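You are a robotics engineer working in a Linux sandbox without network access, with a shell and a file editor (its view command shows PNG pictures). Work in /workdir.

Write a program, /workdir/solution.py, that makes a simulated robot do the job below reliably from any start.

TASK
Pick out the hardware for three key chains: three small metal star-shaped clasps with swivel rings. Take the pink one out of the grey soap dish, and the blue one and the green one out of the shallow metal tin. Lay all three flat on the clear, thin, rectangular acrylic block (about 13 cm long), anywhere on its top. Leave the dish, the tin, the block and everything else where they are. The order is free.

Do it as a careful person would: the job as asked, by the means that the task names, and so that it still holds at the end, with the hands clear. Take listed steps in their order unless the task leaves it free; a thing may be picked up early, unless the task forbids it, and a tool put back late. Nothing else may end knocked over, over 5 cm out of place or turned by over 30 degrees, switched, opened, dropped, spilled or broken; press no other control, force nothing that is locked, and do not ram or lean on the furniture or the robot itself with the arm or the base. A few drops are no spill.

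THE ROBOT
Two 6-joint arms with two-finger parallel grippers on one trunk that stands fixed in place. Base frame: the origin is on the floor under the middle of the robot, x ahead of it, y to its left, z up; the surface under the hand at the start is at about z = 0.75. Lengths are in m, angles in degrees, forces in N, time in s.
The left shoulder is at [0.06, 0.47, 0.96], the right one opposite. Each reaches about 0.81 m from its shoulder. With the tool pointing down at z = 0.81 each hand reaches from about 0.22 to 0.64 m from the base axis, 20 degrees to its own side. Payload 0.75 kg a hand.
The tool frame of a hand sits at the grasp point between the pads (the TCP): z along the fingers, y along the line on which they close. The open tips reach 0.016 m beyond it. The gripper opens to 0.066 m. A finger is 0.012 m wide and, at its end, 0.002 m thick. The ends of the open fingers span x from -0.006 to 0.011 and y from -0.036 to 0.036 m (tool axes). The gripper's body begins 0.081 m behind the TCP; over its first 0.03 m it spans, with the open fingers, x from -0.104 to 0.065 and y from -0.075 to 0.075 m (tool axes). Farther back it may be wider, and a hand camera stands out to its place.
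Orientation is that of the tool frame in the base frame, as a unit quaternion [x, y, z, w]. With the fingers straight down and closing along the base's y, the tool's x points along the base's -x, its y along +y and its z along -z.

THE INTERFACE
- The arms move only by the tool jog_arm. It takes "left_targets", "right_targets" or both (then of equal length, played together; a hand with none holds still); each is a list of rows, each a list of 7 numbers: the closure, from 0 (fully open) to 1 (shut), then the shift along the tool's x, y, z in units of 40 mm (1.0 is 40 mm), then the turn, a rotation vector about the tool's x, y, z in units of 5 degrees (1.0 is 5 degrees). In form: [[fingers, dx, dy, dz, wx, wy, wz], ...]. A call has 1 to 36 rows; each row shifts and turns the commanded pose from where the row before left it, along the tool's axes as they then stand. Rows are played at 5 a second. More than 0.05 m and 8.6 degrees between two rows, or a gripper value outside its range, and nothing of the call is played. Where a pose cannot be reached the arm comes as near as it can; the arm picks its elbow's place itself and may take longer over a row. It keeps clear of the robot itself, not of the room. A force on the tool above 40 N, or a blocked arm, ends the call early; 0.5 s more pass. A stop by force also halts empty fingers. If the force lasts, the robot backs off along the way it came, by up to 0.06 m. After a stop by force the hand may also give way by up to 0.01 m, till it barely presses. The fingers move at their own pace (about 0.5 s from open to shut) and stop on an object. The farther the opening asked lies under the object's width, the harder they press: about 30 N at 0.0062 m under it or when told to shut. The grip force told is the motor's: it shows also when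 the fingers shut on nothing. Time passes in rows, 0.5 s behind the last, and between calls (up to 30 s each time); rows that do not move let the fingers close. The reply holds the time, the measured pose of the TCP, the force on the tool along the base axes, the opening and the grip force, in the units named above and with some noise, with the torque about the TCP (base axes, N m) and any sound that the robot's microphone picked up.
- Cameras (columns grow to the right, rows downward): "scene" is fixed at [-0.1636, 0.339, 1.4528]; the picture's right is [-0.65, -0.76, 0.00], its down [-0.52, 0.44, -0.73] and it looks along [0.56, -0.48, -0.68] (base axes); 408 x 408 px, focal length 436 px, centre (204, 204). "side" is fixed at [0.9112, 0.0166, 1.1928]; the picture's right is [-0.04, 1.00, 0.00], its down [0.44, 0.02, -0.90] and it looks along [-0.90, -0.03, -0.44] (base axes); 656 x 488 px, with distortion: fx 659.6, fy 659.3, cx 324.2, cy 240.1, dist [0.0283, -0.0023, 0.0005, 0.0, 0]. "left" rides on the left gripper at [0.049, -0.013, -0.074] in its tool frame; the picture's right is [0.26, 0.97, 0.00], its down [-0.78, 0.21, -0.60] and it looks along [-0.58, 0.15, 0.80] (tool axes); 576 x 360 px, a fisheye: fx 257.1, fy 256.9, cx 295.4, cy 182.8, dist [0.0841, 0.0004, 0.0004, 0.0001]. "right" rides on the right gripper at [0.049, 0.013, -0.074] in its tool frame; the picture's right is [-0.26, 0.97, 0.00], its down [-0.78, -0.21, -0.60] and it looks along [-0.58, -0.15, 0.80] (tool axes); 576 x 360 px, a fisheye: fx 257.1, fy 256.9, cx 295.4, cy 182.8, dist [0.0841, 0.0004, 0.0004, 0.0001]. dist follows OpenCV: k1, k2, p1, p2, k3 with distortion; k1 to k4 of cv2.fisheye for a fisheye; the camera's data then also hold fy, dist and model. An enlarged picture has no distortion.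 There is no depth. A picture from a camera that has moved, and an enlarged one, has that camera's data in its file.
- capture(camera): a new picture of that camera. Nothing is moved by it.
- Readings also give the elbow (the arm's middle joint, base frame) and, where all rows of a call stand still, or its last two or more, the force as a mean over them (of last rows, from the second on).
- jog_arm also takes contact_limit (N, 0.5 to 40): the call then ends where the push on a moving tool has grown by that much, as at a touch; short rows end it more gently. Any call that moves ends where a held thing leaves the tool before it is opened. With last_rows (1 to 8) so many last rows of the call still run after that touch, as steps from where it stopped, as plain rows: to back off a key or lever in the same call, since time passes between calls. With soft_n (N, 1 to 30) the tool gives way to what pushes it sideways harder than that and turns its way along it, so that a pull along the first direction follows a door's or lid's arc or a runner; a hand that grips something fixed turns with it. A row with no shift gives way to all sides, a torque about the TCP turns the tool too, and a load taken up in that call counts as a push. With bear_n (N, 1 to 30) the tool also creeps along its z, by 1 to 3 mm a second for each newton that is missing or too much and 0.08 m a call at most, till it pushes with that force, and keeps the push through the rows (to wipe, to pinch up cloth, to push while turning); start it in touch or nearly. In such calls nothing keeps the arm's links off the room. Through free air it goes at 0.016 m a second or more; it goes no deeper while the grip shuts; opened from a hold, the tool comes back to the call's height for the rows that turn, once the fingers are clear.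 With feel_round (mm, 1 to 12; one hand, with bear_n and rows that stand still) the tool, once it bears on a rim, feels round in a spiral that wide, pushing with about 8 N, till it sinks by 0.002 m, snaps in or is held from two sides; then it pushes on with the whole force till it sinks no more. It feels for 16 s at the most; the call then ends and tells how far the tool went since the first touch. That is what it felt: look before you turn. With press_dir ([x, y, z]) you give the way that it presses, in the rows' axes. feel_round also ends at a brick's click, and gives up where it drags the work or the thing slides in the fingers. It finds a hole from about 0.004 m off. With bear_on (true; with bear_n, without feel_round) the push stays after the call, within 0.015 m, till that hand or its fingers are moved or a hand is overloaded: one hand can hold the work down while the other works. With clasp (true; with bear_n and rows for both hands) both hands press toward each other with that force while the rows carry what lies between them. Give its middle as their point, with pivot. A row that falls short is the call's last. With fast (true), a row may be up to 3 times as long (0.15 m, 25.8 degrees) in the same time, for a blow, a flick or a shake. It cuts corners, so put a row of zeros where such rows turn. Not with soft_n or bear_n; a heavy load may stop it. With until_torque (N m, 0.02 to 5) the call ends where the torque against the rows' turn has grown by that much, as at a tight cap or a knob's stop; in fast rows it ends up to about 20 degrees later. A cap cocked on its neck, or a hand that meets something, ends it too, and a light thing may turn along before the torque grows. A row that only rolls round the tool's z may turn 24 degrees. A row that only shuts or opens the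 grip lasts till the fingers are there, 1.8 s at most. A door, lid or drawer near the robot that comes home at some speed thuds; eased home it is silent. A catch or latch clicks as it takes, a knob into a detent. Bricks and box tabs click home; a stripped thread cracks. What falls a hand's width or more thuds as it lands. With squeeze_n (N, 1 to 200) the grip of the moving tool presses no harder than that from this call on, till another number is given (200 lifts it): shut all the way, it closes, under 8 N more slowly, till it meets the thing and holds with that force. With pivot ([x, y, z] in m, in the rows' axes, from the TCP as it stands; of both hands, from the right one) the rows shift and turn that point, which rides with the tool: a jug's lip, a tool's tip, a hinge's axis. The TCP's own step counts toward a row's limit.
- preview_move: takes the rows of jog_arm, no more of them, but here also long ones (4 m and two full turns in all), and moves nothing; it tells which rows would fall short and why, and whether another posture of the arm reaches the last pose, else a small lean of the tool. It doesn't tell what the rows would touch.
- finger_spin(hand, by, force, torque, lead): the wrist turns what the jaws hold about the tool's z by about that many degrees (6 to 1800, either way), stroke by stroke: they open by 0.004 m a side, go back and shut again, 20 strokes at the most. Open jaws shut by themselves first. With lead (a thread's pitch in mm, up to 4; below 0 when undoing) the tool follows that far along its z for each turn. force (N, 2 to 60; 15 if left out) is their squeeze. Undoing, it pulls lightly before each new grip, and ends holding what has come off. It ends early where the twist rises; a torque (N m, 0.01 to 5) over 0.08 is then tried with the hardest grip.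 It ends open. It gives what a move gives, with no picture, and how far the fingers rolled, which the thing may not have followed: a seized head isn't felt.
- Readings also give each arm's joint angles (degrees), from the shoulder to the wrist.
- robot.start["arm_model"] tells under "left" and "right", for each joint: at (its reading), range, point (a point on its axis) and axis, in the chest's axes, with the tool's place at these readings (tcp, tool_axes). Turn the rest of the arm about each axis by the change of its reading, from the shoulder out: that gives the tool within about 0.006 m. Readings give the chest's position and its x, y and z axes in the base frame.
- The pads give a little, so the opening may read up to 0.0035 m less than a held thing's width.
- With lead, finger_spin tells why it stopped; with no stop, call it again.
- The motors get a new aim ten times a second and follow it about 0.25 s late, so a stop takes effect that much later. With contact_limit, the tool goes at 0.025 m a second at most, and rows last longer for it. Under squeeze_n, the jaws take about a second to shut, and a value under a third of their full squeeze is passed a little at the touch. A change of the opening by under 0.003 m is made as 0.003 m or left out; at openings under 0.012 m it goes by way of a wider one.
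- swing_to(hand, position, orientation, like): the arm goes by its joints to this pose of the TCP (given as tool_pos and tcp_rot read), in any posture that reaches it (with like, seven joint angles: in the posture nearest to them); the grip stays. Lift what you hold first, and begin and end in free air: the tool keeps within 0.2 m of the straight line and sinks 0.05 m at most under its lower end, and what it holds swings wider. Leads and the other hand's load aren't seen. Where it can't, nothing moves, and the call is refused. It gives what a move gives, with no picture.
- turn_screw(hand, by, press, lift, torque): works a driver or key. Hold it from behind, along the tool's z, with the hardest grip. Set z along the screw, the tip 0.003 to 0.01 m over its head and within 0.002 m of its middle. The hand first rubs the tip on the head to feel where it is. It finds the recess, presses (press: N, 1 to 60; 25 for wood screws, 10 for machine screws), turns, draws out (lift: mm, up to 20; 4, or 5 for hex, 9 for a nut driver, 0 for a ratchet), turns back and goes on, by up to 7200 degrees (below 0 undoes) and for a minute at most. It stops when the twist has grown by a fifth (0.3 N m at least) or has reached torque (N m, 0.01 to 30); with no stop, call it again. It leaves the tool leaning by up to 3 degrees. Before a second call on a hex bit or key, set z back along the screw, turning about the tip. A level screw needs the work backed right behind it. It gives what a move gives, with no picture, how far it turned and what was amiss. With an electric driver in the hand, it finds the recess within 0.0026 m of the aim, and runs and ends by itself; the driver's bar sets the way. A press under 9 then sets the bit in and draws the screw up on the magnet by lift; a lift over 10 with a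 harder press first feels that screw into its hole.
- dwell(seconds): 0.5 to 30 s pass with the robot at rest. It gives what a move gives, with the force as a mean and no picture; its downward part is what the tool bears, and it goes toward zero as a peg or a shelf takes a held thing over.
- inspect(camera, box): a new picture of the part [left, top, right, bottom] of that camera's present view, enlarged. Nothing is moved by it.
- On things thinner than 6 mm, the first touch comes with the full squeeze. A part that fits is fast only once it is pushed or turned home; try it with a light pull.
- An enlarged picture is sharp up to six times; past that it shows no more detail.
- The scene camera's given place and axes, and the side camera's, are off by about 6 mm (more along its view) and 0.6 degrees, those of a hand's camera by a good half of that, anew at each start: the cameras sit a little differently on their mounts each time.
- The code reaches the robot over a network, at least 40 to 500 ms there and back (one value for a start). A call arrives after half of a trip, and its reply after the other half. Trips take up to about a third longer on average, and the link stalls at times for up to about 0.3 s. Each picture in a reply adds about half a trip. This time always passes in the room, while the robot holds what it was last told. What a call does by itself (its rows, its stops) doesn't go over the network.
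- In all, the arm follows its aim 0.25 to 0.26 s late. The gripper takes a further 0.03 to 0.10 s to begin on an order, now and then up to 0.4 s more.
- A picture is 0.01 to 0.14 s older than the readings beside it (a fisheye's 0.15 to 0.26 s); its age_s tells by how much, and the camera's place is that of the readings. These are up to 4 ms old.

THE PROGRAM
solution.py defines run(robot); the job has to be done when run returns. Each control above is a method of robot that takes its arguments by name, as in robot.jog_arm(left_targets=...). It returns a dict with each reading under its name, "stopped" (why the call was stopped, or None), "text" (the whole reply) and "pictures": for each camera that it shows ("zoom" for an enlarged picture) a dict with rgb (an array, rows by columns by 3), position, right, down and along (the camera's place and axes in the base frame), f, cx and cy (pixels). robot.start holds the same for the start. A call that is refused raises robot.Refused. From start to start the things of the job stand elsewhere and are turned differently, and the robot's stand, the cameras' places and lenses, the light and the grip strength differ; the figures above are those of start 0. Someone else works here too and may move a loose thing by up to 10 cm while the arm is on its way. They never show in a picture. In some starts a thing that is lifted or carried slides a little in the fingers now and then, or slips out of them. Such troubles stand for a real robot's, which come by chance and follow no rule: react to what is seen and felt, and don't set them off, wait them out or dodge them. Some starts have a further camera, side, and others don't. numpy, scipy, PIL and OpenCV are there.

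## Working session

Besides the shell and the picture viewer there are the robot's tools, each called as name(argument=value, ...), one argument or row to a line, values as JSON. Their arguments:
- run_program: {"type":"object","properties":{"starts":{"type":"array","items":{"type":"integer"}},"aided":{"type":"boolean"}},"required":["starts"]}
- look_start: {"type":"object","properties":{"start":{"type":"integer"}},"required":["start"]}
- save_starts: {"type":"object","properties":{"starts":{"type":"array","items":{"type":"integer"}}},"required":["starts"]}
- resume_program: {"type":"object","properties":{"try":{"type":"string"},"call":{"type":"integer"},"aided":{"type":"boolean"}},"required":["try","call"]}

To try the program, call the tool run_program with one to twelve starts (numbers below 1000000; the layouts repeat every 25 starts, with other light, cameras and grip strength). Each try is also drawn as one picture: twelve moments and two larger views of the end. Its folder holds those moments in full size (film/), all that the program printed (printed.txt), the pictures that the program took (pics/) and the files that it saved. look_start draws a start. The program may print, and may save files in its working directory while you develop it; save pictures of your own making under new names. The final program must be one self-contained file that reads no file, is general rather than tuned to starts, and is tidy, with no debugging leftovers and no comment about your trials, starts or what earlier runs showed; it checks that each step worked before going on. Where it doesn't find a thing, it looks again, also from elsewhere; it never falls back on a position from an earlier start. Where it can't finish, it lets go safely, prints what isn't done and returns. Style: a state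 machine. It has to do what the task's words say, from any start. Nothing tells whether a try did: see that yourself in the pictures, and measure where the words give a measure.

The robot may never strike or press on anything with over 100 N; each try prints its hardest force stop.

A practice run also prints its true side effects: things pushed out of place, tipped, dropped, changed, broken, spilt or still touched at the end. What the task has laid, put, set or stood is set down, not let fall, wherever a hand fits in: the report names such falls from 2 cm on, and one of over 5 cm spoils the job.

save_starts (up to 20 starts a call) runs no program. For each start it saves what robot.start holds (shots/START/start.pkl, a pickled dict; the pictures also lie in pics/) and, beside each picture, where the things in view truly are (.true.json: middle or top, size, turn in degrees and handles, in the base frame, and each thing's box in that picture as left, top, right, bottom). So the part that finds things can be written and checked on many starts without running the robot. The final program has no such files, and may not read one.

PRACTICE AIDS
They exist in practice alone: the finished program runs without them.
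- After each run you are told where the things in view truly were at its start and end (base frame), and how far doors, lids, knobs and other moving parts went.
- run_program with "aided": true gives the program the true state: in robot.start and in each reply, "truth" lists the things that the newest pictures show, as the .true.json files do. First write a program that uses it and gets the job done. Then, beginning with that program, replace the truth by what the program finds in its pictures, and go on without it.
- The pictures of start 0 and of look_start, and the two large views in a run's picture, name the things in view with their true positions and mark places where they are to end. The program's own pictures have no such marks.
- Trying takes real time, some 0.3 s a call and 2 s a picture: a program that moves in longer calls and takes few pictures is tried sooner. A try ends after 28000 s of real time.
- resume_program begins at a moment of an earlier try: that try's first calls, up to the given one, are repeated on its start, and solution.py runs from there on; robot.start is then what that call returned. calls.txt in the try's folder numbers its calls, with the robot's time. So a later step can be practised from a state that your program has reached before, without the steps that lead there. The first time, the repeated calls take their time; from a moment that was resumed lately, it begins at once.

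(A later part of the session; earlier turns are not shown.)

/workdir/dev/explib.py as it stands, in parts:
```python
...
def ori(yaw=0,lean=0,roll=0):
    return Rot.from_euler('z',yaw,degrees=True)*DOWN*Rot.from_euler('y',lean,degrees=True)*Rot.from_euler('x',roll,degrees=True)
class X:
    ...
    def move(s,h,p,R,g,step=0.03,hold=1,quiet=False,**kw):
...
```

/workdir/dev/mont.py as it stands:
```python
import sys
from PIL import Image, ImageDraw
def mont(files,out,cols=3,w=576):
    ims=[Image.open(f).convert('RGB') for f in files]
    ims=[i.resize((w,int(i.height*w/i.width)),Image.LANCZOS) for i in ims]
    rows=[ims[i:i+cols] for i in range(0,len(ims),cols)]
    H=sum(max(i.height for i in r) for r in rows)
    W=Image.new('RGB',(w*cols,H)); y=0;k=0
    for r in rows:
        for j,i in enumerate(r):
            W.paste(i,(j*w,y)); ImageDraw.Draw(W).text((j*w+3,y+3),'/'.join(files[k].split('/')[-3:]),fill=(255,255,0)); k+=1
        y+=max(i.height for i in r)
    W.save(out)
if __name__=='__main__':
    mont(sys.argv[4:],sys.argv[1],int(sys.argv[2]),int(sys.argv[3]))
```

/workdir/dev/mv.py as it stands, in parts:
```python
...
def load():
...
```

View /workdir/dev/a.png

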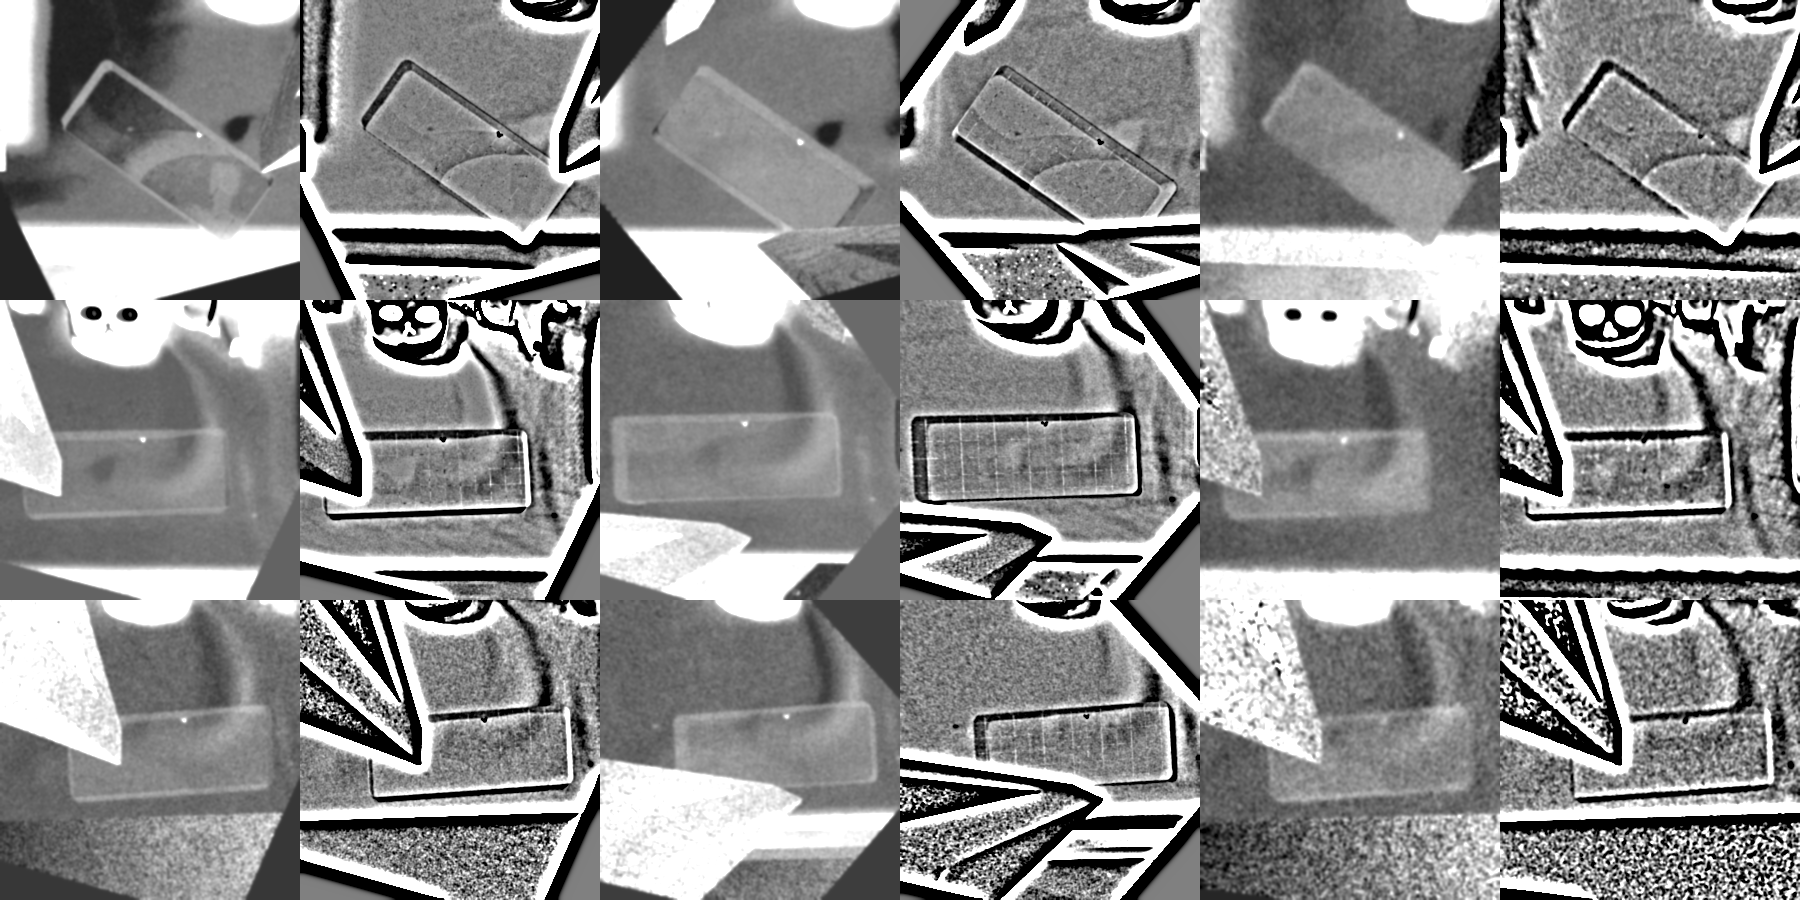

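```bash
cd /workdir; ls; ls dev runs; cat dev/cam.py; cat dev/explib.py
```

```text
dev
pics
runs
shots
solution.py
start0
dev:
a.png
b.png
ba.py
cam.py
exp2.py
exp3.py
explib.py
fing.py
fing2.py
m_left.png
m_right.png
m_scene.png
mont.py
mv.py
mv2.py
obs.pkl
sets.pkl
shapefit.py
star.py
summ.py
t1.py
t2.py
t3.py
t4.py

runs:
002_start0
003_start0
004_start0
004_start3
005_start10
005_start3
005_start5
import numpy as np, cv2, pickle, json
from scipy.spatial.transform import Rotation as Rot
def axes(p): 
    M=np.array([p['right'],p['down'],p['along']],float); u,s,v=np.linalg.svd(M); return u@v
def proj_cam(p,X):
    X=np.atleast_2d(X); f=p['f']; fy=p.get('fy',f); m=p.get('model')
    if m=='fisheye':
        r=np.hypot(X[:,0],X[:,1])+1e-12; th=np.arctan2(r,X[:,2]); k=p['dist']
        d=th*(1+k[0]*th**2+k[1]*th**4+k[2]*th**6+k[3]*th**8)
        x=X[:,0]/r*d;y=X[:,1]/r*d
    else:
        x=X[:,0]/X[:,2];y=X[:,1]/X[:,2]
        if m=='radial':
            k=p['dist'];r2=x*x+y*y;g=1+k[0]*r2+k[1]*r2*r2+k[4]*r2**3
            x,y=x*g+2*k[2]*x*y+k[3]*(r2+2*x*x), y*g+k[2]*(r2+2*y*y)+2*k[3]*x*y
    return np.c_[p['cx']+f*x,p['cy']+fy*y]
def proj(p,X): return proj_cam(p,(np.atleast_2d(X)-np.array(p['position']))@axes(p).T)
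def rays_cam(p,uv):
    uv=np.atleast_2d(uv).astype(float); f=p['f']; fy=p.get('fy',f); m=p.get('model')
    x=(uv[:,0]-p['cx'])/f;y=(uv[:,1]-p['cy'])/fy
    if m=='fisheye':
        d=np.hypot(x,y)+1e-12;th=d.copy();k=p['dist']
        for _ in range(12): th=d/(1+k[0]*th**2+k[1]*th**4+k[2]*th**6+k[3]*th**8)
        return np.c_[x/d*np.sin(th),y/d*np.sin(th),np.cos(th)]
    if m=='radial':
        q=cv2.undistortPoints(np.c_[x,y].reshape(-1,1,2),np.eye(3),np.array(p['dist'],float)).reshape(-1,2);x,y=q.T
    v=np.c_[x,y,np.ones_like(x)];return v/np.linalg.norm(v,axis=1)[:,None]
def onplane(p,uv,z):
    d=rays_cam(p,uv)@axes(p);o=np.array(p['position']);return o+d*((z-o[2])/d[:,2])[:,None]
def ortho(p,x0,x1,y0,y1,z,res):
    xs=np.arange(x1,x0,-res);ys=np.arange(y1,y0,-res)
    X,Y=np.meshgrid(xs,ys,indexing='ij')
    uv=proj(p,np.c_[X.ravel(),Y.ravel(),np.full(X.size,z)]).astype(np.float32)
    return cv2.remap(p['rgb'],uv[:,0].reshape(X.shape),uv[:,1].reshape(X.shape),cv2.INTER_CUBIC)
MOUNT={'left':(Rot.from_quat([0.24920548,0.19170154,-0.57881984,-0.75240597]),np.array([0.0488,-0.0128,-0.0744])),
       'right':(Rot.from_quat([0.19192227,0.24903924,-0.75212656,-0.57918127]),np.array([0.0488,0.0128,-0.0744]))}
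def intool(p,h):
    M=MOUNT[h][0].as_matrix().T
    return dict(p,position=MOUNT[h][1],right=M[0],down=M[1],along=M[2])
def toolpose(p,h):
    R=Rot.from_matrix(axes(p).T)*MOUNT[h][0].inv(); return R,np.array(p['position'])-R.apply(MOUNT[h][1])
import numpy as np, pickle, time
from scipy.spatial.transform import Rotation as Rot
LOG=[]
DOWN=Rot.from_quat([0,1,0,0])
def ori(yaw=0,lean=0,roll=0):
    return Rot.from_euler('z',yaw,degrees=True)*DOWN*Rot.from_euler('y',lean,degrees=True)*Rot.from_euler('x',roll,degrees=True)
class X:
    def __init__(s,robot):
        s.r=robot;st=robot.start;s.last=st
        s.cmd={h:[np.array(st[h+'_tool_pos']),Rot.from_quat(st[h+'_tcp_rot'])] for h in ('left','right')}
        LOG.append(('start',st))
    def pos(s,h): return np.array(s.last[h+'_tool_pos'])
    def rot(s,h): return Rot.from_quat(s.last[h+'_tcp_rot'])
    def move(s,h,p,R,g,step=0.03,hold=1,quiet=False,**kw):
        p0,R0=s.cmd[h]; p=np.array(p,float)
        rv=(R0.inv()*R).as_rotvec()
        n=int(max(1,np.ceil(np.linalg.norm(p-p0)/step),np.ceil(np.degrees(np.linalg.norm(rv))/8)))
        rows=[];Rc=R0
        for i in range(n):
            rows.append([g,*(Rc.inv().apply((p-p0)/n)/0.04),*(np.degrees(rv)/n/5)])
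            Rc=Rc*Rot.from_rotvec(rv/n)
        rows+= [[g,0,0,0,0,0,0]]*hold
        r=s.r.jog_arm(**{h+'_targets':[[float(v) for v in x] for x in rows]},**kw)
        s.cmd[h]=[p,R]; s.last=r
        e=s.pos(h)-p
        if not quiet: print('move',h,np.round(p,4),'err mm',np.round(e*1000,1),'rot',np.round(np.degrees((s.rot(h)*R.inv()).as_rotvec()),2),r[h+'_wrist_force'],r[h+'_width'],r[h+'_grasp_force'],r['stopped'])
        LOG.append(('move_'+h,r)); return r
    def cap(s,c):
        r=s.r.capture(camera=c); LOG.append(('cap_'+c,r)); return r['pictures'][c]
    def insp(s,c,box):
        r=s.r.inspect(camera=c,box=[int(round(v)) for v in box]); LOG.append(('zoom_'+c,r)); return r['pictures']['zoom']
    def zoom_at(s,c,pic,P,half):
        uv=proj(pic,P)[0]; h=half/np.linalg.norm(np.array(P)-pic['position'])*pic['f']
        H,W=pic['rgb'].shape[:2]
        return s.insp(c,[max(0,uv[0]-h),max(0,uv[1]-h),min(W,uv[0]+h),min(H,uv[1]+h)])
    def save(s): pickle.dump(LOG,open('log.pkl','wb'))
def truth(r,name): return [t for t in r['truth'] if t['name']==name]
```

```bash
cd /workdir; cat dev/star.py; cat dev/mv.py; cat dev/mv2.py; cat dev/exp3.py
```

```text
import sys; sys.path.insert(0,'/workdir/dev')
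from cam import *
from scipy.optimize import least_squares
from scipy.ndimage import map_coordinates, gaussian_filter1d
def pol(r,a): return np.array([r*np.cos(np.radians(a)),r*np.sin(np.radians(a)),0])
SH={'big':dict(ro=.0135,ri=.0068,rc=.0255,rr=.0056),'small':dict(ro=.0115,ri=.0055,rc=.0135,rr=.0056)}
def samples(kind,sh):
    P=[];T=[];W=[];G=[]
    off=0 if kind=='big' else 36
    V=[pol(sh['ro'] if i%2==0 else sh['ri'],off+36*i)+sh.get(f'd{i}',0) for i in range(10)]
    skip=(7,8) if kind=='big' else (0,1)
    for i in range(10):
        if i in skip: continue
        a,b=V[i],V[(i+1)%10]
        for t in np.linspace(0.3,0.7,5):
            P.append(a+(b-a)*t);T.append((b-a)/np.linalg.norm(b-a));W.append(.0012);G.append(i)
    for a in range(-120,121,15):
        P.append(pol(sh['rc'],0)+pol(sh['rr'],a));T.append(pol(1,a+90));W.append(.0009);G.append(10)
    return np.array(P),np.array(T),np.array(W),np.array(G)
def tint(rgb,col):
    x=cv2.GaussianBlur(rgb.astype(np.float32),(0,0),0.8)+12
    l=np.log(x); l=l-l.mean(2,keepdims=True); l-=np.median(l.reshape(-1,3),0)
    r,g,b=l[...,0],l[...,1],l[...,2]
    if col=='pink': return np.minimum(r-g,(b-g)*2.5+0.1)
    if col=='green': return np.minimum(g-r,(g-b)*1.3)
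    return np.minimum(b-r,(b-g)*4+0.05)
def coarse(p,t,kind,sh,c,z,half=0.06,res=0.0005):
    q=dict(p,rgb=np.clip(t/0.25,0,1).astype(np.float32))
    o=ortho(q,c[0]-half,c[0]+half,c[1]-half,c[1]+half,z,res)
    P,T,W,G=samples(kind,sh);best=(-1,)
    n=70
    for a in range(0,360,6):
      for sc in (0.93,1,1.07):
        Q=Rot.from_euler('z',a,degrees=True).apply(P)*sc
        tm=np.zeros((2*n+1,2*n+1),np.float32)
        for k in Q: cv2.circle(tm,(int(round(n-k[1]/res)),int(round(n-k[0]/res))),3,1,-1)
        m=cv2.matchTemplate(cv2.copyMakeBorder(o,n,n,n,n,0),tm/tm.sum(),cv2.TM_CCORR)
        _,v,_,loc=cv2.minMaxLoc(m)
        if v>best[0]: best=(v,a,sc,loc)
    v,a,sc,loc=best
    X=np.array([c[0]+half-loc[1]*res,c[1]+half-loc[0]*res,z]);o_=np.array(p['position'])
    return Rot.from_euler('z',a,degrees=True),o_+(X-o_)/sc,v
def measure(p,t,R,c,S,reach):
    P,T,W,G=S
    X=R.apply(P)+c;u=proj(p,X);d=proj(p,X+R.apply(T)*1e-4)-u;d/=np.linalg.norm(d,axis=1)[:,None];n=np.c_[-d[:,1],d[:,0]]
    Xc=(X-p['position'])@axes(p).T; k=p['f']/Xc[:,2]
    out=np.full((len(P),2),np.nan);wd=np.full(len(P),np.nan)
    for i in range(len(P)):
        w=W[i]*k[i];L=1.4*w+reach*k[i]+2;s=np.arange(-L,L,0.25)
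        pr=np.mean([map_coordinates(t,[u[i,1]+s*n[i,1]+e*d[i,1],u[i,0]+s*n[i,0]+e*d[i,0]],order=1) for e in(-1,0,1)],0)
        g=np.gradient(gaussian_filter1d(np.clip(pr,-.05,.32),3))
        D=s[None,:]-s[:,None];M=np.where((D>1.3*w)&(D<2.8*w),np.minimum(g[:,None],-g[None,:])+.3*(g[:,None]-g[None,:]),-1)
        a,b=np.unravel_index(M.argmax(),M.shape)
        if M[a,b]>0.004: out[i]=u[i]+n[i]*(s[a]+s[b])/2; wd[i]=(s[b]-s[a])/k[i]
    return out,n,wd
def refine(p,t,R,c,S,prior=8):
    for it,reach in enumerate((.002,.0012,.0008,.0006)):
        m,n,wd=measure(p,t,R,c,S,reach);ok=~np.isnan(m[:,0])
        def res(x):
            R2=Rot.from_rotvec(x[:3])*R
            return np.r_[((proj(p,R2.apply(S[0][ok])+c+x[3:])-m[ok])*n[ok]).sum(1),R2.apply([0,0,1])[:2]/np.radians(prior if it else 2)*0.5]
        r=least_squares(res,np.zeros(6),loss='cauchy',f_scale=(2,1,.7,.7)[it],x_scale=[1,1,1,.02,.02,.05])
        R=Rot.from_rotvec(r.x[:3])*R;c=c+r.x[3:]
    return R,c,m,n,ok,wd,np.sqrt(np.mean(r.fun[:-2]**2))
if __name__=='__main__':
  TR={'pink':[.338,-.219,.761],'green':[.37,.196,.756],'blue':[.371,.146,.756]}
  obs=[]
  for run in sys.argv[1:]:
    L=pickle.load(open(run+'/log.pkl','rb'))
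    for h in('left','right'):
      Z=[(r['pictures']['zoom'],L[i-2][1]) for i,(tag,r) in enumerate(L) if tag=='zoom_'+h][:8]
      for j,(p,mv) in enumerate(Z):
        for col in (('blue','green') if h=='left' else ('pink',)):
            kind='small' if col=='blue' else 'big'
            t=tint(p['rgb'],col)
            R,c,v=coarse(p,t,kind,SH[kind],TR[col],TR[col][2])
            R,c,m,n,ok,wd,rms=refine(p,t,R,c,samples(kind,SH[kind]))
            print(run[-7:],j,col,round(v,2),ok.sum(),'rms',round(rms,2),'pos err',np.round((c-TR[col])*1000,1),'rot',np.round(R.as_euler('zyx',degrees=True),1),'w',np.round(np.nanmedian(wd[:40])*1000,2),np.round(np.nanmedian(wd[40:])*1000,2))
            obs.append(dict(run=run,j=j,col=col,kind=kind,p={k:v for k,v in p.items() if k!='rgb'},R=R,c=c,m=m,n=n,ok=ok,mv={k:v for k,v in mv.items() if k not in('pictures',)}))
  pickle.dump(obs,open('/workdir/dev/obs.pkl','wb'))
import sys; sys.path.insert(0,'/workdir/dev')
from star import *
SH['big']=dict(ro=.0135,ri=.0068,rc=.0252,rr=.0056);SH['small']=dict(ro=.0108,ri=.0050,rc=.0161,rr=.0056)
def fpts(w,n=8):
    P=[];T=[];S=[]
    for s in(-1,1):
        A=np.array([.008,s*(w/2-.0002),.016]);B=A-[.00965,0,0];C=A+[0,s*.0025,0]
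        for a,b in[(B+np.array([-.357,s*.1,-1])*.012,B),(B,A),(C,C+np.array([.2,s*.425,-1])*.012)]:
            for t in np.linspace(.12,.88,n): P.append(a+(b-a)*t);T.append(b-a);S.append(s)
    return np.array(P),np.array(T),np.array(S)
def calib(p,h,w):
    q=intool(p,h);g=np.log(cv2.GaussianBlur(p['rgb'].mean(2),(0,0),.7)+20)
    P,T,S=fpts(w);u=proj(q,P);t=proj(q,P+T*1e-3)-u;t/=np.linalg.norm(t,axis=1)[:,None];n=np.c_[-t[:,1],t[:,0]]*-S[:,None]
    O=np.mgrid[-8:8.1:.5,-8:8.1:.5,-9:9.1:1.5].reshape(3,-1).T*1e-3
    U=proj(q,(P[None]+O[:,None]).reshape(-1,3)).reshape(len(O),-1,2)
    f=lambda a:map_coordinates(g,[a[...,1],a[...,0]],order=0,mode='nearest')
    v=np.clip(f(U+3*n)-f(U-3*n),-.5,.5).mean(1);off=O[v.argmax()]
    for L in(6,4,3):
        u=proj(q,P+off);s=np.arange(-L,L,.25);pr=np.gradient(map_coordinates(g,[u[:,1:]+n[:,1:]*s,u[:,:1]+n[:,:1]*s],order=1,mode='nearest'),axis=1)
        m=u+n*s[pr.argmax(1)][:,None]
        off=least_squares(lambda x:((proj(q,P+x)-m)*n).sum(1),off,loss='cauchy',x_scale=1e-3).x
    return off
def chroma(rgb,col):
    x=cv2.GaussianBlur(rgb.astype(np.float32),(0,0),0.7)
    x=x/np.median(x.reshape(-1,3),0); r,g,b=x[...,0],x[...,1],x[...,2]
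    t={'pink':r-g,'green':g-.5*(r+b),'blue':b-r}[col]
    return t/np.percentile(t[t>.3*t.max()],75)*.3
def load():
  sets=[]
  for run in ('runs/005_start3','runs/005_start10','runs/005_start5'):
    L=pickle.load(open(run+'/log.pkl','rb'))
    T=sorted([t['centre'] for t in L[0][1]['truth'] if t['name']=='star key clasp'],key=lambda c:c[1]);TR=dict(pink=T[0],blue=T[1],green=T[2])
    for h in('left','right'):
        Z=[r['pictures']['zoom'] for tag,r in L if tag=='zoom_'+h]
        off=calib(Z[0],h,.0659);print(run,h,np.round(off*1000,1))
        for k in(1,8):
          for col in (('blue','green') if h=='left' else ('pink',)):
            kind='small' if col=='blue' else 'big';V=[]
            for p in Z[k:k+7]:
                Rt,pt=toolpose(p,h);p=dict(p,position=p['position']-Rt.apply(off))
                t=tint(p['rgb'],col);R,c,v=coarse(p,t,kind,SH[kind],TR[col],TR[col][2])
                S=list(samples(kind,SH[kind]));S[2]=np.where(S[3]<10,.0014,.001)
                R,c,m,n,ok,wd,rms=refine(p,chroma(p['rgb'],col),R,c,S)
                if v>.6 and ok.sum()>40: V.append(dict(p={a:b for a,b in p.items() if a!='rgb'},tcp=pt,R=R,c=c,m=m,n=n,ok=ok,rms=rms))
            sets.append(dict(name=f'{run[9:]} {h} {k} {col}',col=col,kind=kind,V=V,true=np.array(TR[col])))
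  pickle.dump(sets,open('/workdir/dev/sets.pkl','wb'))
if __name__=='__main__': load()
import sys; sys.path.insert(0,'/workdir/dev')
from mv import *
sets=pickle.load(open('dev/sets.pkl','rb'))
def solve(s,use,sp=.0005,sr=.1,shp=.0003,base=None):
    V=[s['V'][i] for i in use if i<len(s['V'])];P,T,W,G=samples(s['kind'],SH[s['kind']]);N=np.c_[-T[:,1],T[:,0],0*T[:,0]];nv=len(V)
    if base is not None: P=P+N*base[:,None]
    R0=Rot.from_euler('z',V[-1]['R'].as_euler('zyx')[0]);c0=V[-1]['c']
    def res(x):
        X=(Rot.from_rotvec(x[3:6])*R0).apply(P+N*x[9+6*nv:,None])+c0+x[6:9];out=[]
        for j,v in enumerate(V):
            d=x[9+6*j:15+6*j];E=Rot.from_rotvec(x[:3]+d[:3]);ok=v['ok']
            out.append(((proj(v['p'],E.inv().apply(X[ok]-v['tcp']-d[3:])+v['tcp'])-v['m'][ok])*v['n'][ok]).sum(1)/.6)
        d=x[9:9+6*nv].reshape(-1,6)
        return np.r_[np.concatenate(out),d[:,:3].ravel()/np.radians(sr),d[:,3:].ravel()/sp,x[9+6*nv:]/shp]
    x=np.zeros(9+6*nv+len(P));nr=sum(v['ok'].sum() for v in V)
    for it in range(10):
        f=res(x);J=np.array([(res(x+e)-f)/1e-7 for e in np.eye(len(x))*1e-7]).T;w=1/(1+(f/(20 if it<2 else 2))**2);w[nr:]=1
        x=x-np.linalg.solve(J.T@(J*w[:,None]),J.T@(w*f))
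    R=Rot.from_rotvec(x[3:6])*R0
    return x,R,c0+x[6:9],np.median(np.abs(res(x)[:nr]))*.6,x[9+6*nv:],x[9:9+6*nv].reshape(-1,6)
if __name__=='__main__':
  B={}
  for s in sets:
    x,R,c,m,o,d=solve(s,range(7))
    B.setdefault(s['col'],[]).append(o)
    print(s['name'],len(s['V']),'E',np.round(np.degrees(x[:3]),1),'star zyx',np.round(R.as_euler('zyx',degrees=True),1),'pos',np.round((c-s['true'])*1000,1),'med',round(m,2),'dev',np.round(np.abs(d[:,3:]).max()*1000,1))
  for k,v in B.items(): print(k,np.round(np.mean(v,0)*1000,2),np.round(np.std(v,0).mean()*1000,3))
def run(robot):
    x=X(robot)
    T=truth(robot.start,'star key clasp'); T.sort(key=lambda t:t['centre'][1])
    B=np.array(truth(robot.start,'acrylic block')[0]['top'])
    for h,P,half in (('left',np.array(T[1]['centre'])+[0,0.025,0],0.055),('right',np.array(T[0]['centre'])+[0,-0.005,0],0.04)):
        sg=1 if h=='left' else -1
        x.cap(h); x.insp(h,[190,60,400,200])
        for yaw,lean in ((0,0),(-70*sg,-10)):
            R=ori(yaw,lean)
            for d in ((-.02,0,.12),(-.02,.05,.12),(-.02,-.05,.12),(-.07,0,.12),(-.04,0,.06),(0,0,.06),(0,0,.03)):
                p=P+ori(yaw).apply([-d[0],d[1],-d[2]])
                x.move(h,p,R,0,hold=3,quiet=True)
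                pic=x.cap(h)
                x.zoom_at(h,pic,P,half)
            x.move(h,P+[0,0,.1],R,0,quiet=True)
        for yaw,lean,d in ((0,0,(-.04,.06*sg,.16)),(0,0,(-.06,.0,.12)),(-65*sg,-10,(-.02,.06*sg,.1)),(-65*sg,-10,(-.02,.03*sg,.05))):
            x.move(h,B+d,ori(yaw,lean),0,hold=3)
            pic=x.cap(h)
            x.zoom_at(h,pic,B,0.085)
        x.move(h,B+[0,.06*sg,.14],ori(-65*sg),0)
        x.move(h,[0.33,0.25*sg,0.95],ori(0),0,hold=2)
    x.save()
```

View /workdir/start0/pics/000_scene.png

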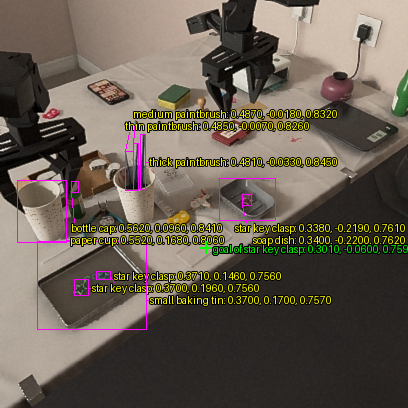

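```bash
cd /workdir; python3 dev/mont.py dev/a.png 2 800 start0/pics/000_left.png start0/pics/000_right.png start0/pics/000_side.png; cat dev/summ.py; python3 - <<'E'
import json,glob
for s in range(12):
    t=json.load(open(glob.glob(f'shots/{s}/pics/*scene*.true.json')[0]))
    if s==0: print(type(t), t if not isinstance(t,list) else t[:3])
E
```

```text
import json,glob,pickle,sys,os
for s in sorted(int(x) for x in os.listdir('shots')):
    d=pickle.load(open(f'shots/{s}/start.pkl','rb'))
    th={}
    for f in glob.glob(f'shots/{s}/pics/*.true.json'):
        for t in json.load(open(f))['things']:
            th[(t['name'],tuple(t.get('centre',t.get('top'))))]=t
    print('== start',s,list(d['pictures']),d['left_tool_pos'],d['right_tool_pos'],d['chest position'], 'shoulder', d['arm_model']['left']['point'][1], 'scene', d['pictures']['scene']['position'])
    for (n,c),t in sorted(th.items()):
        if 'brush' in n or 'gate' in n or 'cap' in n: continue
        print('   ',n,c,t.get('size'),t.get('yaw'),t.get('tilt'),t.get('axis',''))
<class 'dict'> {'time_s': 0.0, 'things': [{'name': 'star key clasp', 'centre': [0.338, -0.219, 0.761], 'size': [0.028, 0.028, 0.003], 'yaw': -95.0, 'tilt': 1, 'foot_top_z': [0.759, 0.763], 'box': [242, 194, 251, 205]}, {'name': 'acrylic block', 'top': [0.301, -0.06, 0.759], 'size': [0.116, 0.045], 'yaw': -87.0}, {'name': 'star key clasp', 'centre': [0.371, 0.146, 0.756], 'size': [0.024, 0.022, 0.003], 'yaw': -90.0, 'tilt': 0, 'foot_top_z': [0.754, 0.757], 'box': [96, 271, 110, 279]}, {'name': 'star key clasp', 'centre': [0.37, 0.196, 0.756], 'size': [0.028, 0.028, 0.003], 'yaw': -90.0, 'tilt': 0, 'foot_top_z': [0.754, 0.757], 'box': [74, 279, 88, 295]}, {'name': 'green clasp gate', 'centre': [0.363, 0.187, 0.756], 'moves': 'turns', 'axis':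 [0.0, 0.0, -1.0], 'pivot': [0.369, 0.188, 0.756], 'now': -0.0, 'shut_open': [0.0, 28.0]}, {'name': 'green swivel ring', 'centre': [0.383, 0.173, 0.756], 'moves': 'turns', 'axis': [0.5, -0.87, 0.0], 'pivot': [0.38, 0.178, 0.756], 'now': 0.0, 'shut_open': [0.0, 360.0]}, {'name': 'blue swivel ring', 'centre': [0.377, 0.158, 0.756], 'moves': 'turns', 'axis': [0.41, 0.91, 0.0], 'pivot': [0.375, 0.153, 0.756], 'now': -0.0, 'shut_open': [0.0, 360.0]}, {'name': 'small baking tin', 'centre': [0.37, 0.17, 0.757], 'size': [0.17, 0.13, 0.014], 'yaw': -90.0, 'tilt': 0, 'foot_top_z': [0.75, 0.764], 'box': [37, 241, 146, 329]}, {'name': 'blue clasp gate', 'centre': [0.365, 0.151, 0.756], 'moves': 'turns', 'axis': [0.0, 0.0, 1.0], 'pivot': [0.37, 0.156, 0.756], 'now': -0.0, 'shut_open': [0.0, 28.0]}, {'name': 'bottle cap', 'centre': [0.562, 0.096, 0.841], 'size': [0.027, 0.027, 0.022], 'yaw': -43.0, 'tilt': 0, 'foot_top_z': [0.83, 0.852], 'box': [71, 181, 78, 192]}, {'name': 'paper cup', 'centre': [0.552, 0.168, 0.806], 'size': [0.083, 0.083, 0.113], 'yaw': -90.0, 'tilt': 0, 'foot_top_z': [0.75, 0.863], 'box': [17, 180, 66, 242]}, {'name': 'thick paintbrush', 'centre': [0.481, -0.033, 0.845], 'size': [0.189, 0.007, 0.007], 'yaw': 124.0, 'tilt': 69, 'foot_top_z': [0.755, 0.934], 'box': [140, 134, 145, 189]}, {'name': 'soap dish', 'centre': [0.34, -0.22, 0.762], 'size': [0.125, 0.09, 0.024], 'yaw': 0.0, 'tilt': 0, 'foot_top_z': [0.75, 0.774], 'box': [219, 178, 275, 220]}, {'name': 'pink swivel ring', 'centre': [0.348, -0.242, 0.761], 'moves': 'turns', 'axis': [0.42, -0.91, -0.01], 'pivot': [0.346, -0.237, 0.761], 'now': 2.8, 'shut_open': [0.0, 360.0]}, {'name': 'thin paintbrush', 'centre': [0.485, -0.007, 0.826], 'size': [0.159, 0.004, 0.004], 'yaw': 154.0, 'tilt': 61, 'foot_top_z': [0.756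, 0.897], 'box': [125, 151, 133, 190]}, {'name': 'medium paintbrush', 'centre': [0.487, -0.018, 0.832], 'size': [0.171, 0.006, 0.006], 'yaw': 127.0, 'tilt': 62, 'foot_top_z': [0.755, 0.909], 'box': [133, 143, 138, 190]}]}
```

View /workdir/dev/a.png

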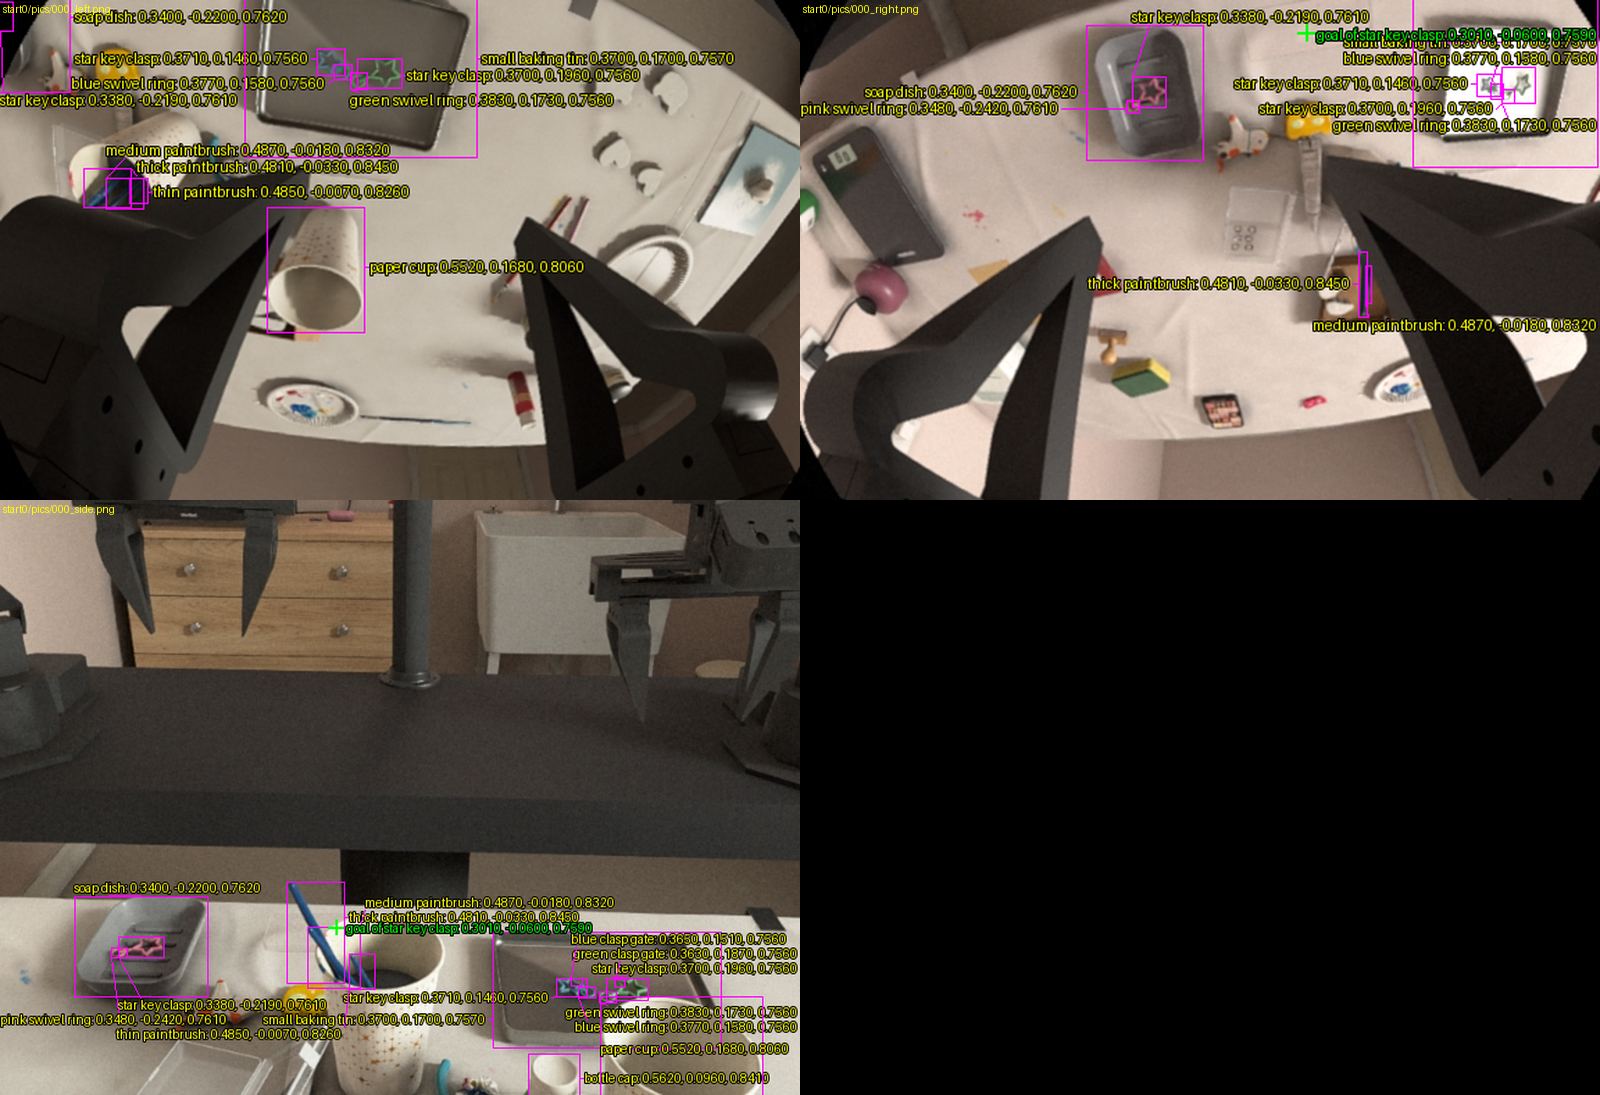

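```bash
cd /workdir; cat > dev/exp4.py <<'E'
def run(robot):
    x=X(robot); out=[]
    x.move('right',[0.3,-0.3,0.95],ori(0),0,quiet=True)
    h='left'
    P=np.array([0.37,0.17,0.83]);R=ori(10)
    def go(p,R,hold=1,tag=''):
        r=x.move(h,p,R,0.45,hold=hold,quiet=True)
        out.append(dict(tag=tag,p=np.array(p),R=R.as_quat(),q=r[h+'_joint angles'],mp=r[h+'_tool_pos'],mR=r[h+'_tcp_rot'],f=r[h+'_wrist_force'],t=r['clock']))
    go(P+[0,0,.03],R);go(P,R)
    for i in range(3): go(P,R,hold=5,tag='rest')
    for ax in range(3):
        e=np.eye(3)[ax]*0.002
        for k in list(range(1,9))+list(range(7,-9,-1))+list(range(-7,1)):
            go(P+k*e,R,hold=0,tag='t%d'%ax)
    for ax in range(3):
        e=np.eye(3)[ax]*np.radians(0.75)
        for k in list(range(1,5))+list(range(3,-5,-1))+list(range(-3,1)):
            go(P,Rot.from_rotvec(k*e)*R,hold=0,tag='r%d'%ax)
    pickle.dump((robot.start['arm_model'],robot.start['chest position'],out),open('steps.pkl','wb'))
E
cat dev/cam.py dev/explib.py dev/exp4.py > solution.py
python3 - <<'E'
import pickle
d=pickle.load(open('/workdir/shots/0/start.pkl','rb'))
print(d['arm_model']['left']); print(d.keys())
E
python3 dev/summ.py | grep -E "==|acrylic"
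```

```text
{'at': [40.86, 9.02, 0.0, 88.51, -0.02, 83.2, 40.76], 'range': [[-175.0, 175.0], [-104.0, 70.0], [0.0, 0.0], [2.0, 178.0], [-175.0, 175.0], [-105.0, 126.0], [-175.0, 175.0]], 'point': [[0.06, 0.47, -0.048], [0.06, 0.47, 0.0], [0.06, 0.47, 0.0], [0.1401, 0.4007, 0.287], [0.29, 0.271, 0.2607], [0.365, 0.2062, 0.2476], [0.364, 0.2071, 0.1429]], 'axis': [[0.0, 0.0, -1.0], [0.6542, 0.7563, 0.0], [0.0, 0.0, 0.0], [0.6542, 0.7563, 0.0], [-0.7498, 0.6486, 0.131], [0.6543, 0.7562, 0.0004], [0.0094, -0.0087, 0.9999]], 'slides': [False, False, False, False, False, False, False], 'tcp': [0.3632, 0.2079, 0.0479], 'tool_axes': [[-1.0, 0.0011, 0.0086], [0.0011, 1.0, 0.0087], [-0.0086, 0.0087, -0.9999]]}
dict_keys(['stopped', 'text', 'clock', 'left_tool_pos', 'left_tcp_rot', 'left_wrist_force', 'left_wrist_torque', 'left_width', 'left_grasp_force', 'left_joint angles', 'left_elbow', 'right_tool_pos', 'right_tcp_rot', 'right_wrist_force', 'right_wrist_torque', 'right_width', 'right_grasp_force', 'right_joint angles', 'right_elbow', 'chest position', 'chest axes', 'pictures', 'arm_model'])
== start 0 ['scene', 'right', 'left', 'side'] [0.3633, 0.2075, 1.0079] [0.3179, -0.1554, 1.052] [0.0001, -0.0, 0.96] shoulder [0.06, 0.47, 0.0] scene [-0.1636  0.339   1.4528]
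    acrylic block (0.301, -0.06, 0.759) [0.116, 0.045] -87.0 None 
== start 1 ['scene', 'right', 'left', 'side'] [0.4021, 0.2448, 0.9612] [0.378, -0.1772, 0.9553] [0.0, -0.0, 0.9599] shoulder [0.06, 0.47, 0.0] scene [-0.0494 -0.3698  1.5038]
    acrylic block (0.303, -0.031, 0.759) [0.116, 0.045] -47.0 None 
== start 2 ['scene', 'right', 'left', 'side'] [0.369, 0.1969, 0.9809] [0.3372, -0.1078, 1.0335] [0.0002, -0.0, 0.96] shoulder [0.06, 0.47, 0.0] scene [ 0.7827 -0.0462  1.4048]
    acrylic block (0.295, -0.004, 0.759) [0.116, 0.045] 11.0 None 
== start 3 ['scene', 'right', 'left', 'side'] [0.3818, 0.1712, 0.9649] [0.3412, -0.0952, 1.0031] [0.0001, -0.0001, 0.9598] shoulder [0.06, 0.47, 0.0] scene [ 0.6686 -0.0397  1.5099]
    acrylic block (0.29, -0.023, 0.759) [0.116, 0.045] 56.0 None 
== start 4 ['scene', 'right', 'left', 'side'] [0.355, 0.2217, 1.0542] [0.3313, -0.1251, 1.0397] [0.0, -0.0, 0.9599] shoulder [0.06, 0.47, 0.0] scene [ 0.7157 -0.0389  1.4708]
    acrylic block (0.296, -0.032, 0.754) [0.124, 0.049, 0.009] 54.0 0 
    acrylic block (0.296, -0.032, 0.759) [0.116, 0.045] 54.0 None 
== start 5 ['scene', 'right', 'left', 'side'] [0.3812, 0.2592, 0.9743] [0.2843, -0.0564, 1.0426] [-0.0001, 0.0001, 0.9598] shoulder [0.06, 0.47, 0.0] scene [0.8206 0.0869 1.3115]
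    acrylic block (0.238, -0.034, 0.759) [0.116, 0.045] 92.0 None 
== start 6 ['scene', 'right', 'left', 'side'] [0.3633, 0.2074, 1.0175] [0.3292, -0.1298, 1.0412] [-0.0001, -0.0, 0.9599] shoulder [0.06, 0.47, 0.0] scene [0.6874 0.0168 1.4971]
    acrylic block (0.298, -0.006, 0.759) [0.116, 0.045] 79.0 None 
== start 7 ['scene', 'right', 'left', 'side'] [0.3417, 0.2413, 1.0552] [0.2833, -0.0621, 1.0514] [0.0001, -0.0, 0.96] shoulder [0.06, 0.47, 0.0] scene [ 0.6443 -0.3964  1.3433]
    acrylic block (0.257, -0.009, 0.754) [0.124, 0.049, 0.009] -72.0 0 
    acrylic block (0.257, -0.009, 0.759) [0.116, 0.045] -72.0 None 
== start 8 ['scene', 'right', 'left', 'side'] [0.3217, 0.1482, 1.0059] [0.4013, -0.2379, 1.021] [0.0, -0.0002, 0.9601] shoulder [0.06, 0.47, 0.0] scene [-0.1261  0.4072  1.3358]
    acrylic block (0.359, -0.029, 0.759) [0.116, 0.045] -5.0 None 
== start 9 ['scene', 'right', 'left', 'side'] [0.388, 0.1559, 0.974] [0.3354, -0.1128, 1.0099] [0.0001, -0.0001, 0.9598] shoulder [0.06, 0.47, 0.0] scene [-0.2193 -0.5035  1.2867]
    acrylic block (0.286, -0.017, 0.759) [0.116, 0.045] 86.0 None 
== start 10 ['scene', 'right', 'left', 'side'] [0.3807, 0.1724, 0.9774] [0.2784, -0.0814, 1.0513] [-0.0, 0.0001, 0.9601] shoulder [0.06, 0.47, 0.0] scene [ 0.8457 -0.2762  1.7746]
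    acrylic block (0.303, -0.079, 0.759) [0.116, 0.045] 93.0 None 
== start 11 ['scene', 'right', 'left', 'side'] [0.3786, 0.1775, 0.9807] [0.3356, -0.1132, 1.0131] [-0.0001, 0.0001, 0.96] shoulder [0.06, 0.47, 0.0] scene [-0.1709  0.4876  1.3145]
    acrylic block (0.298, -0.029, 0.759) [0.116, 0.045] -164.0 None 
```

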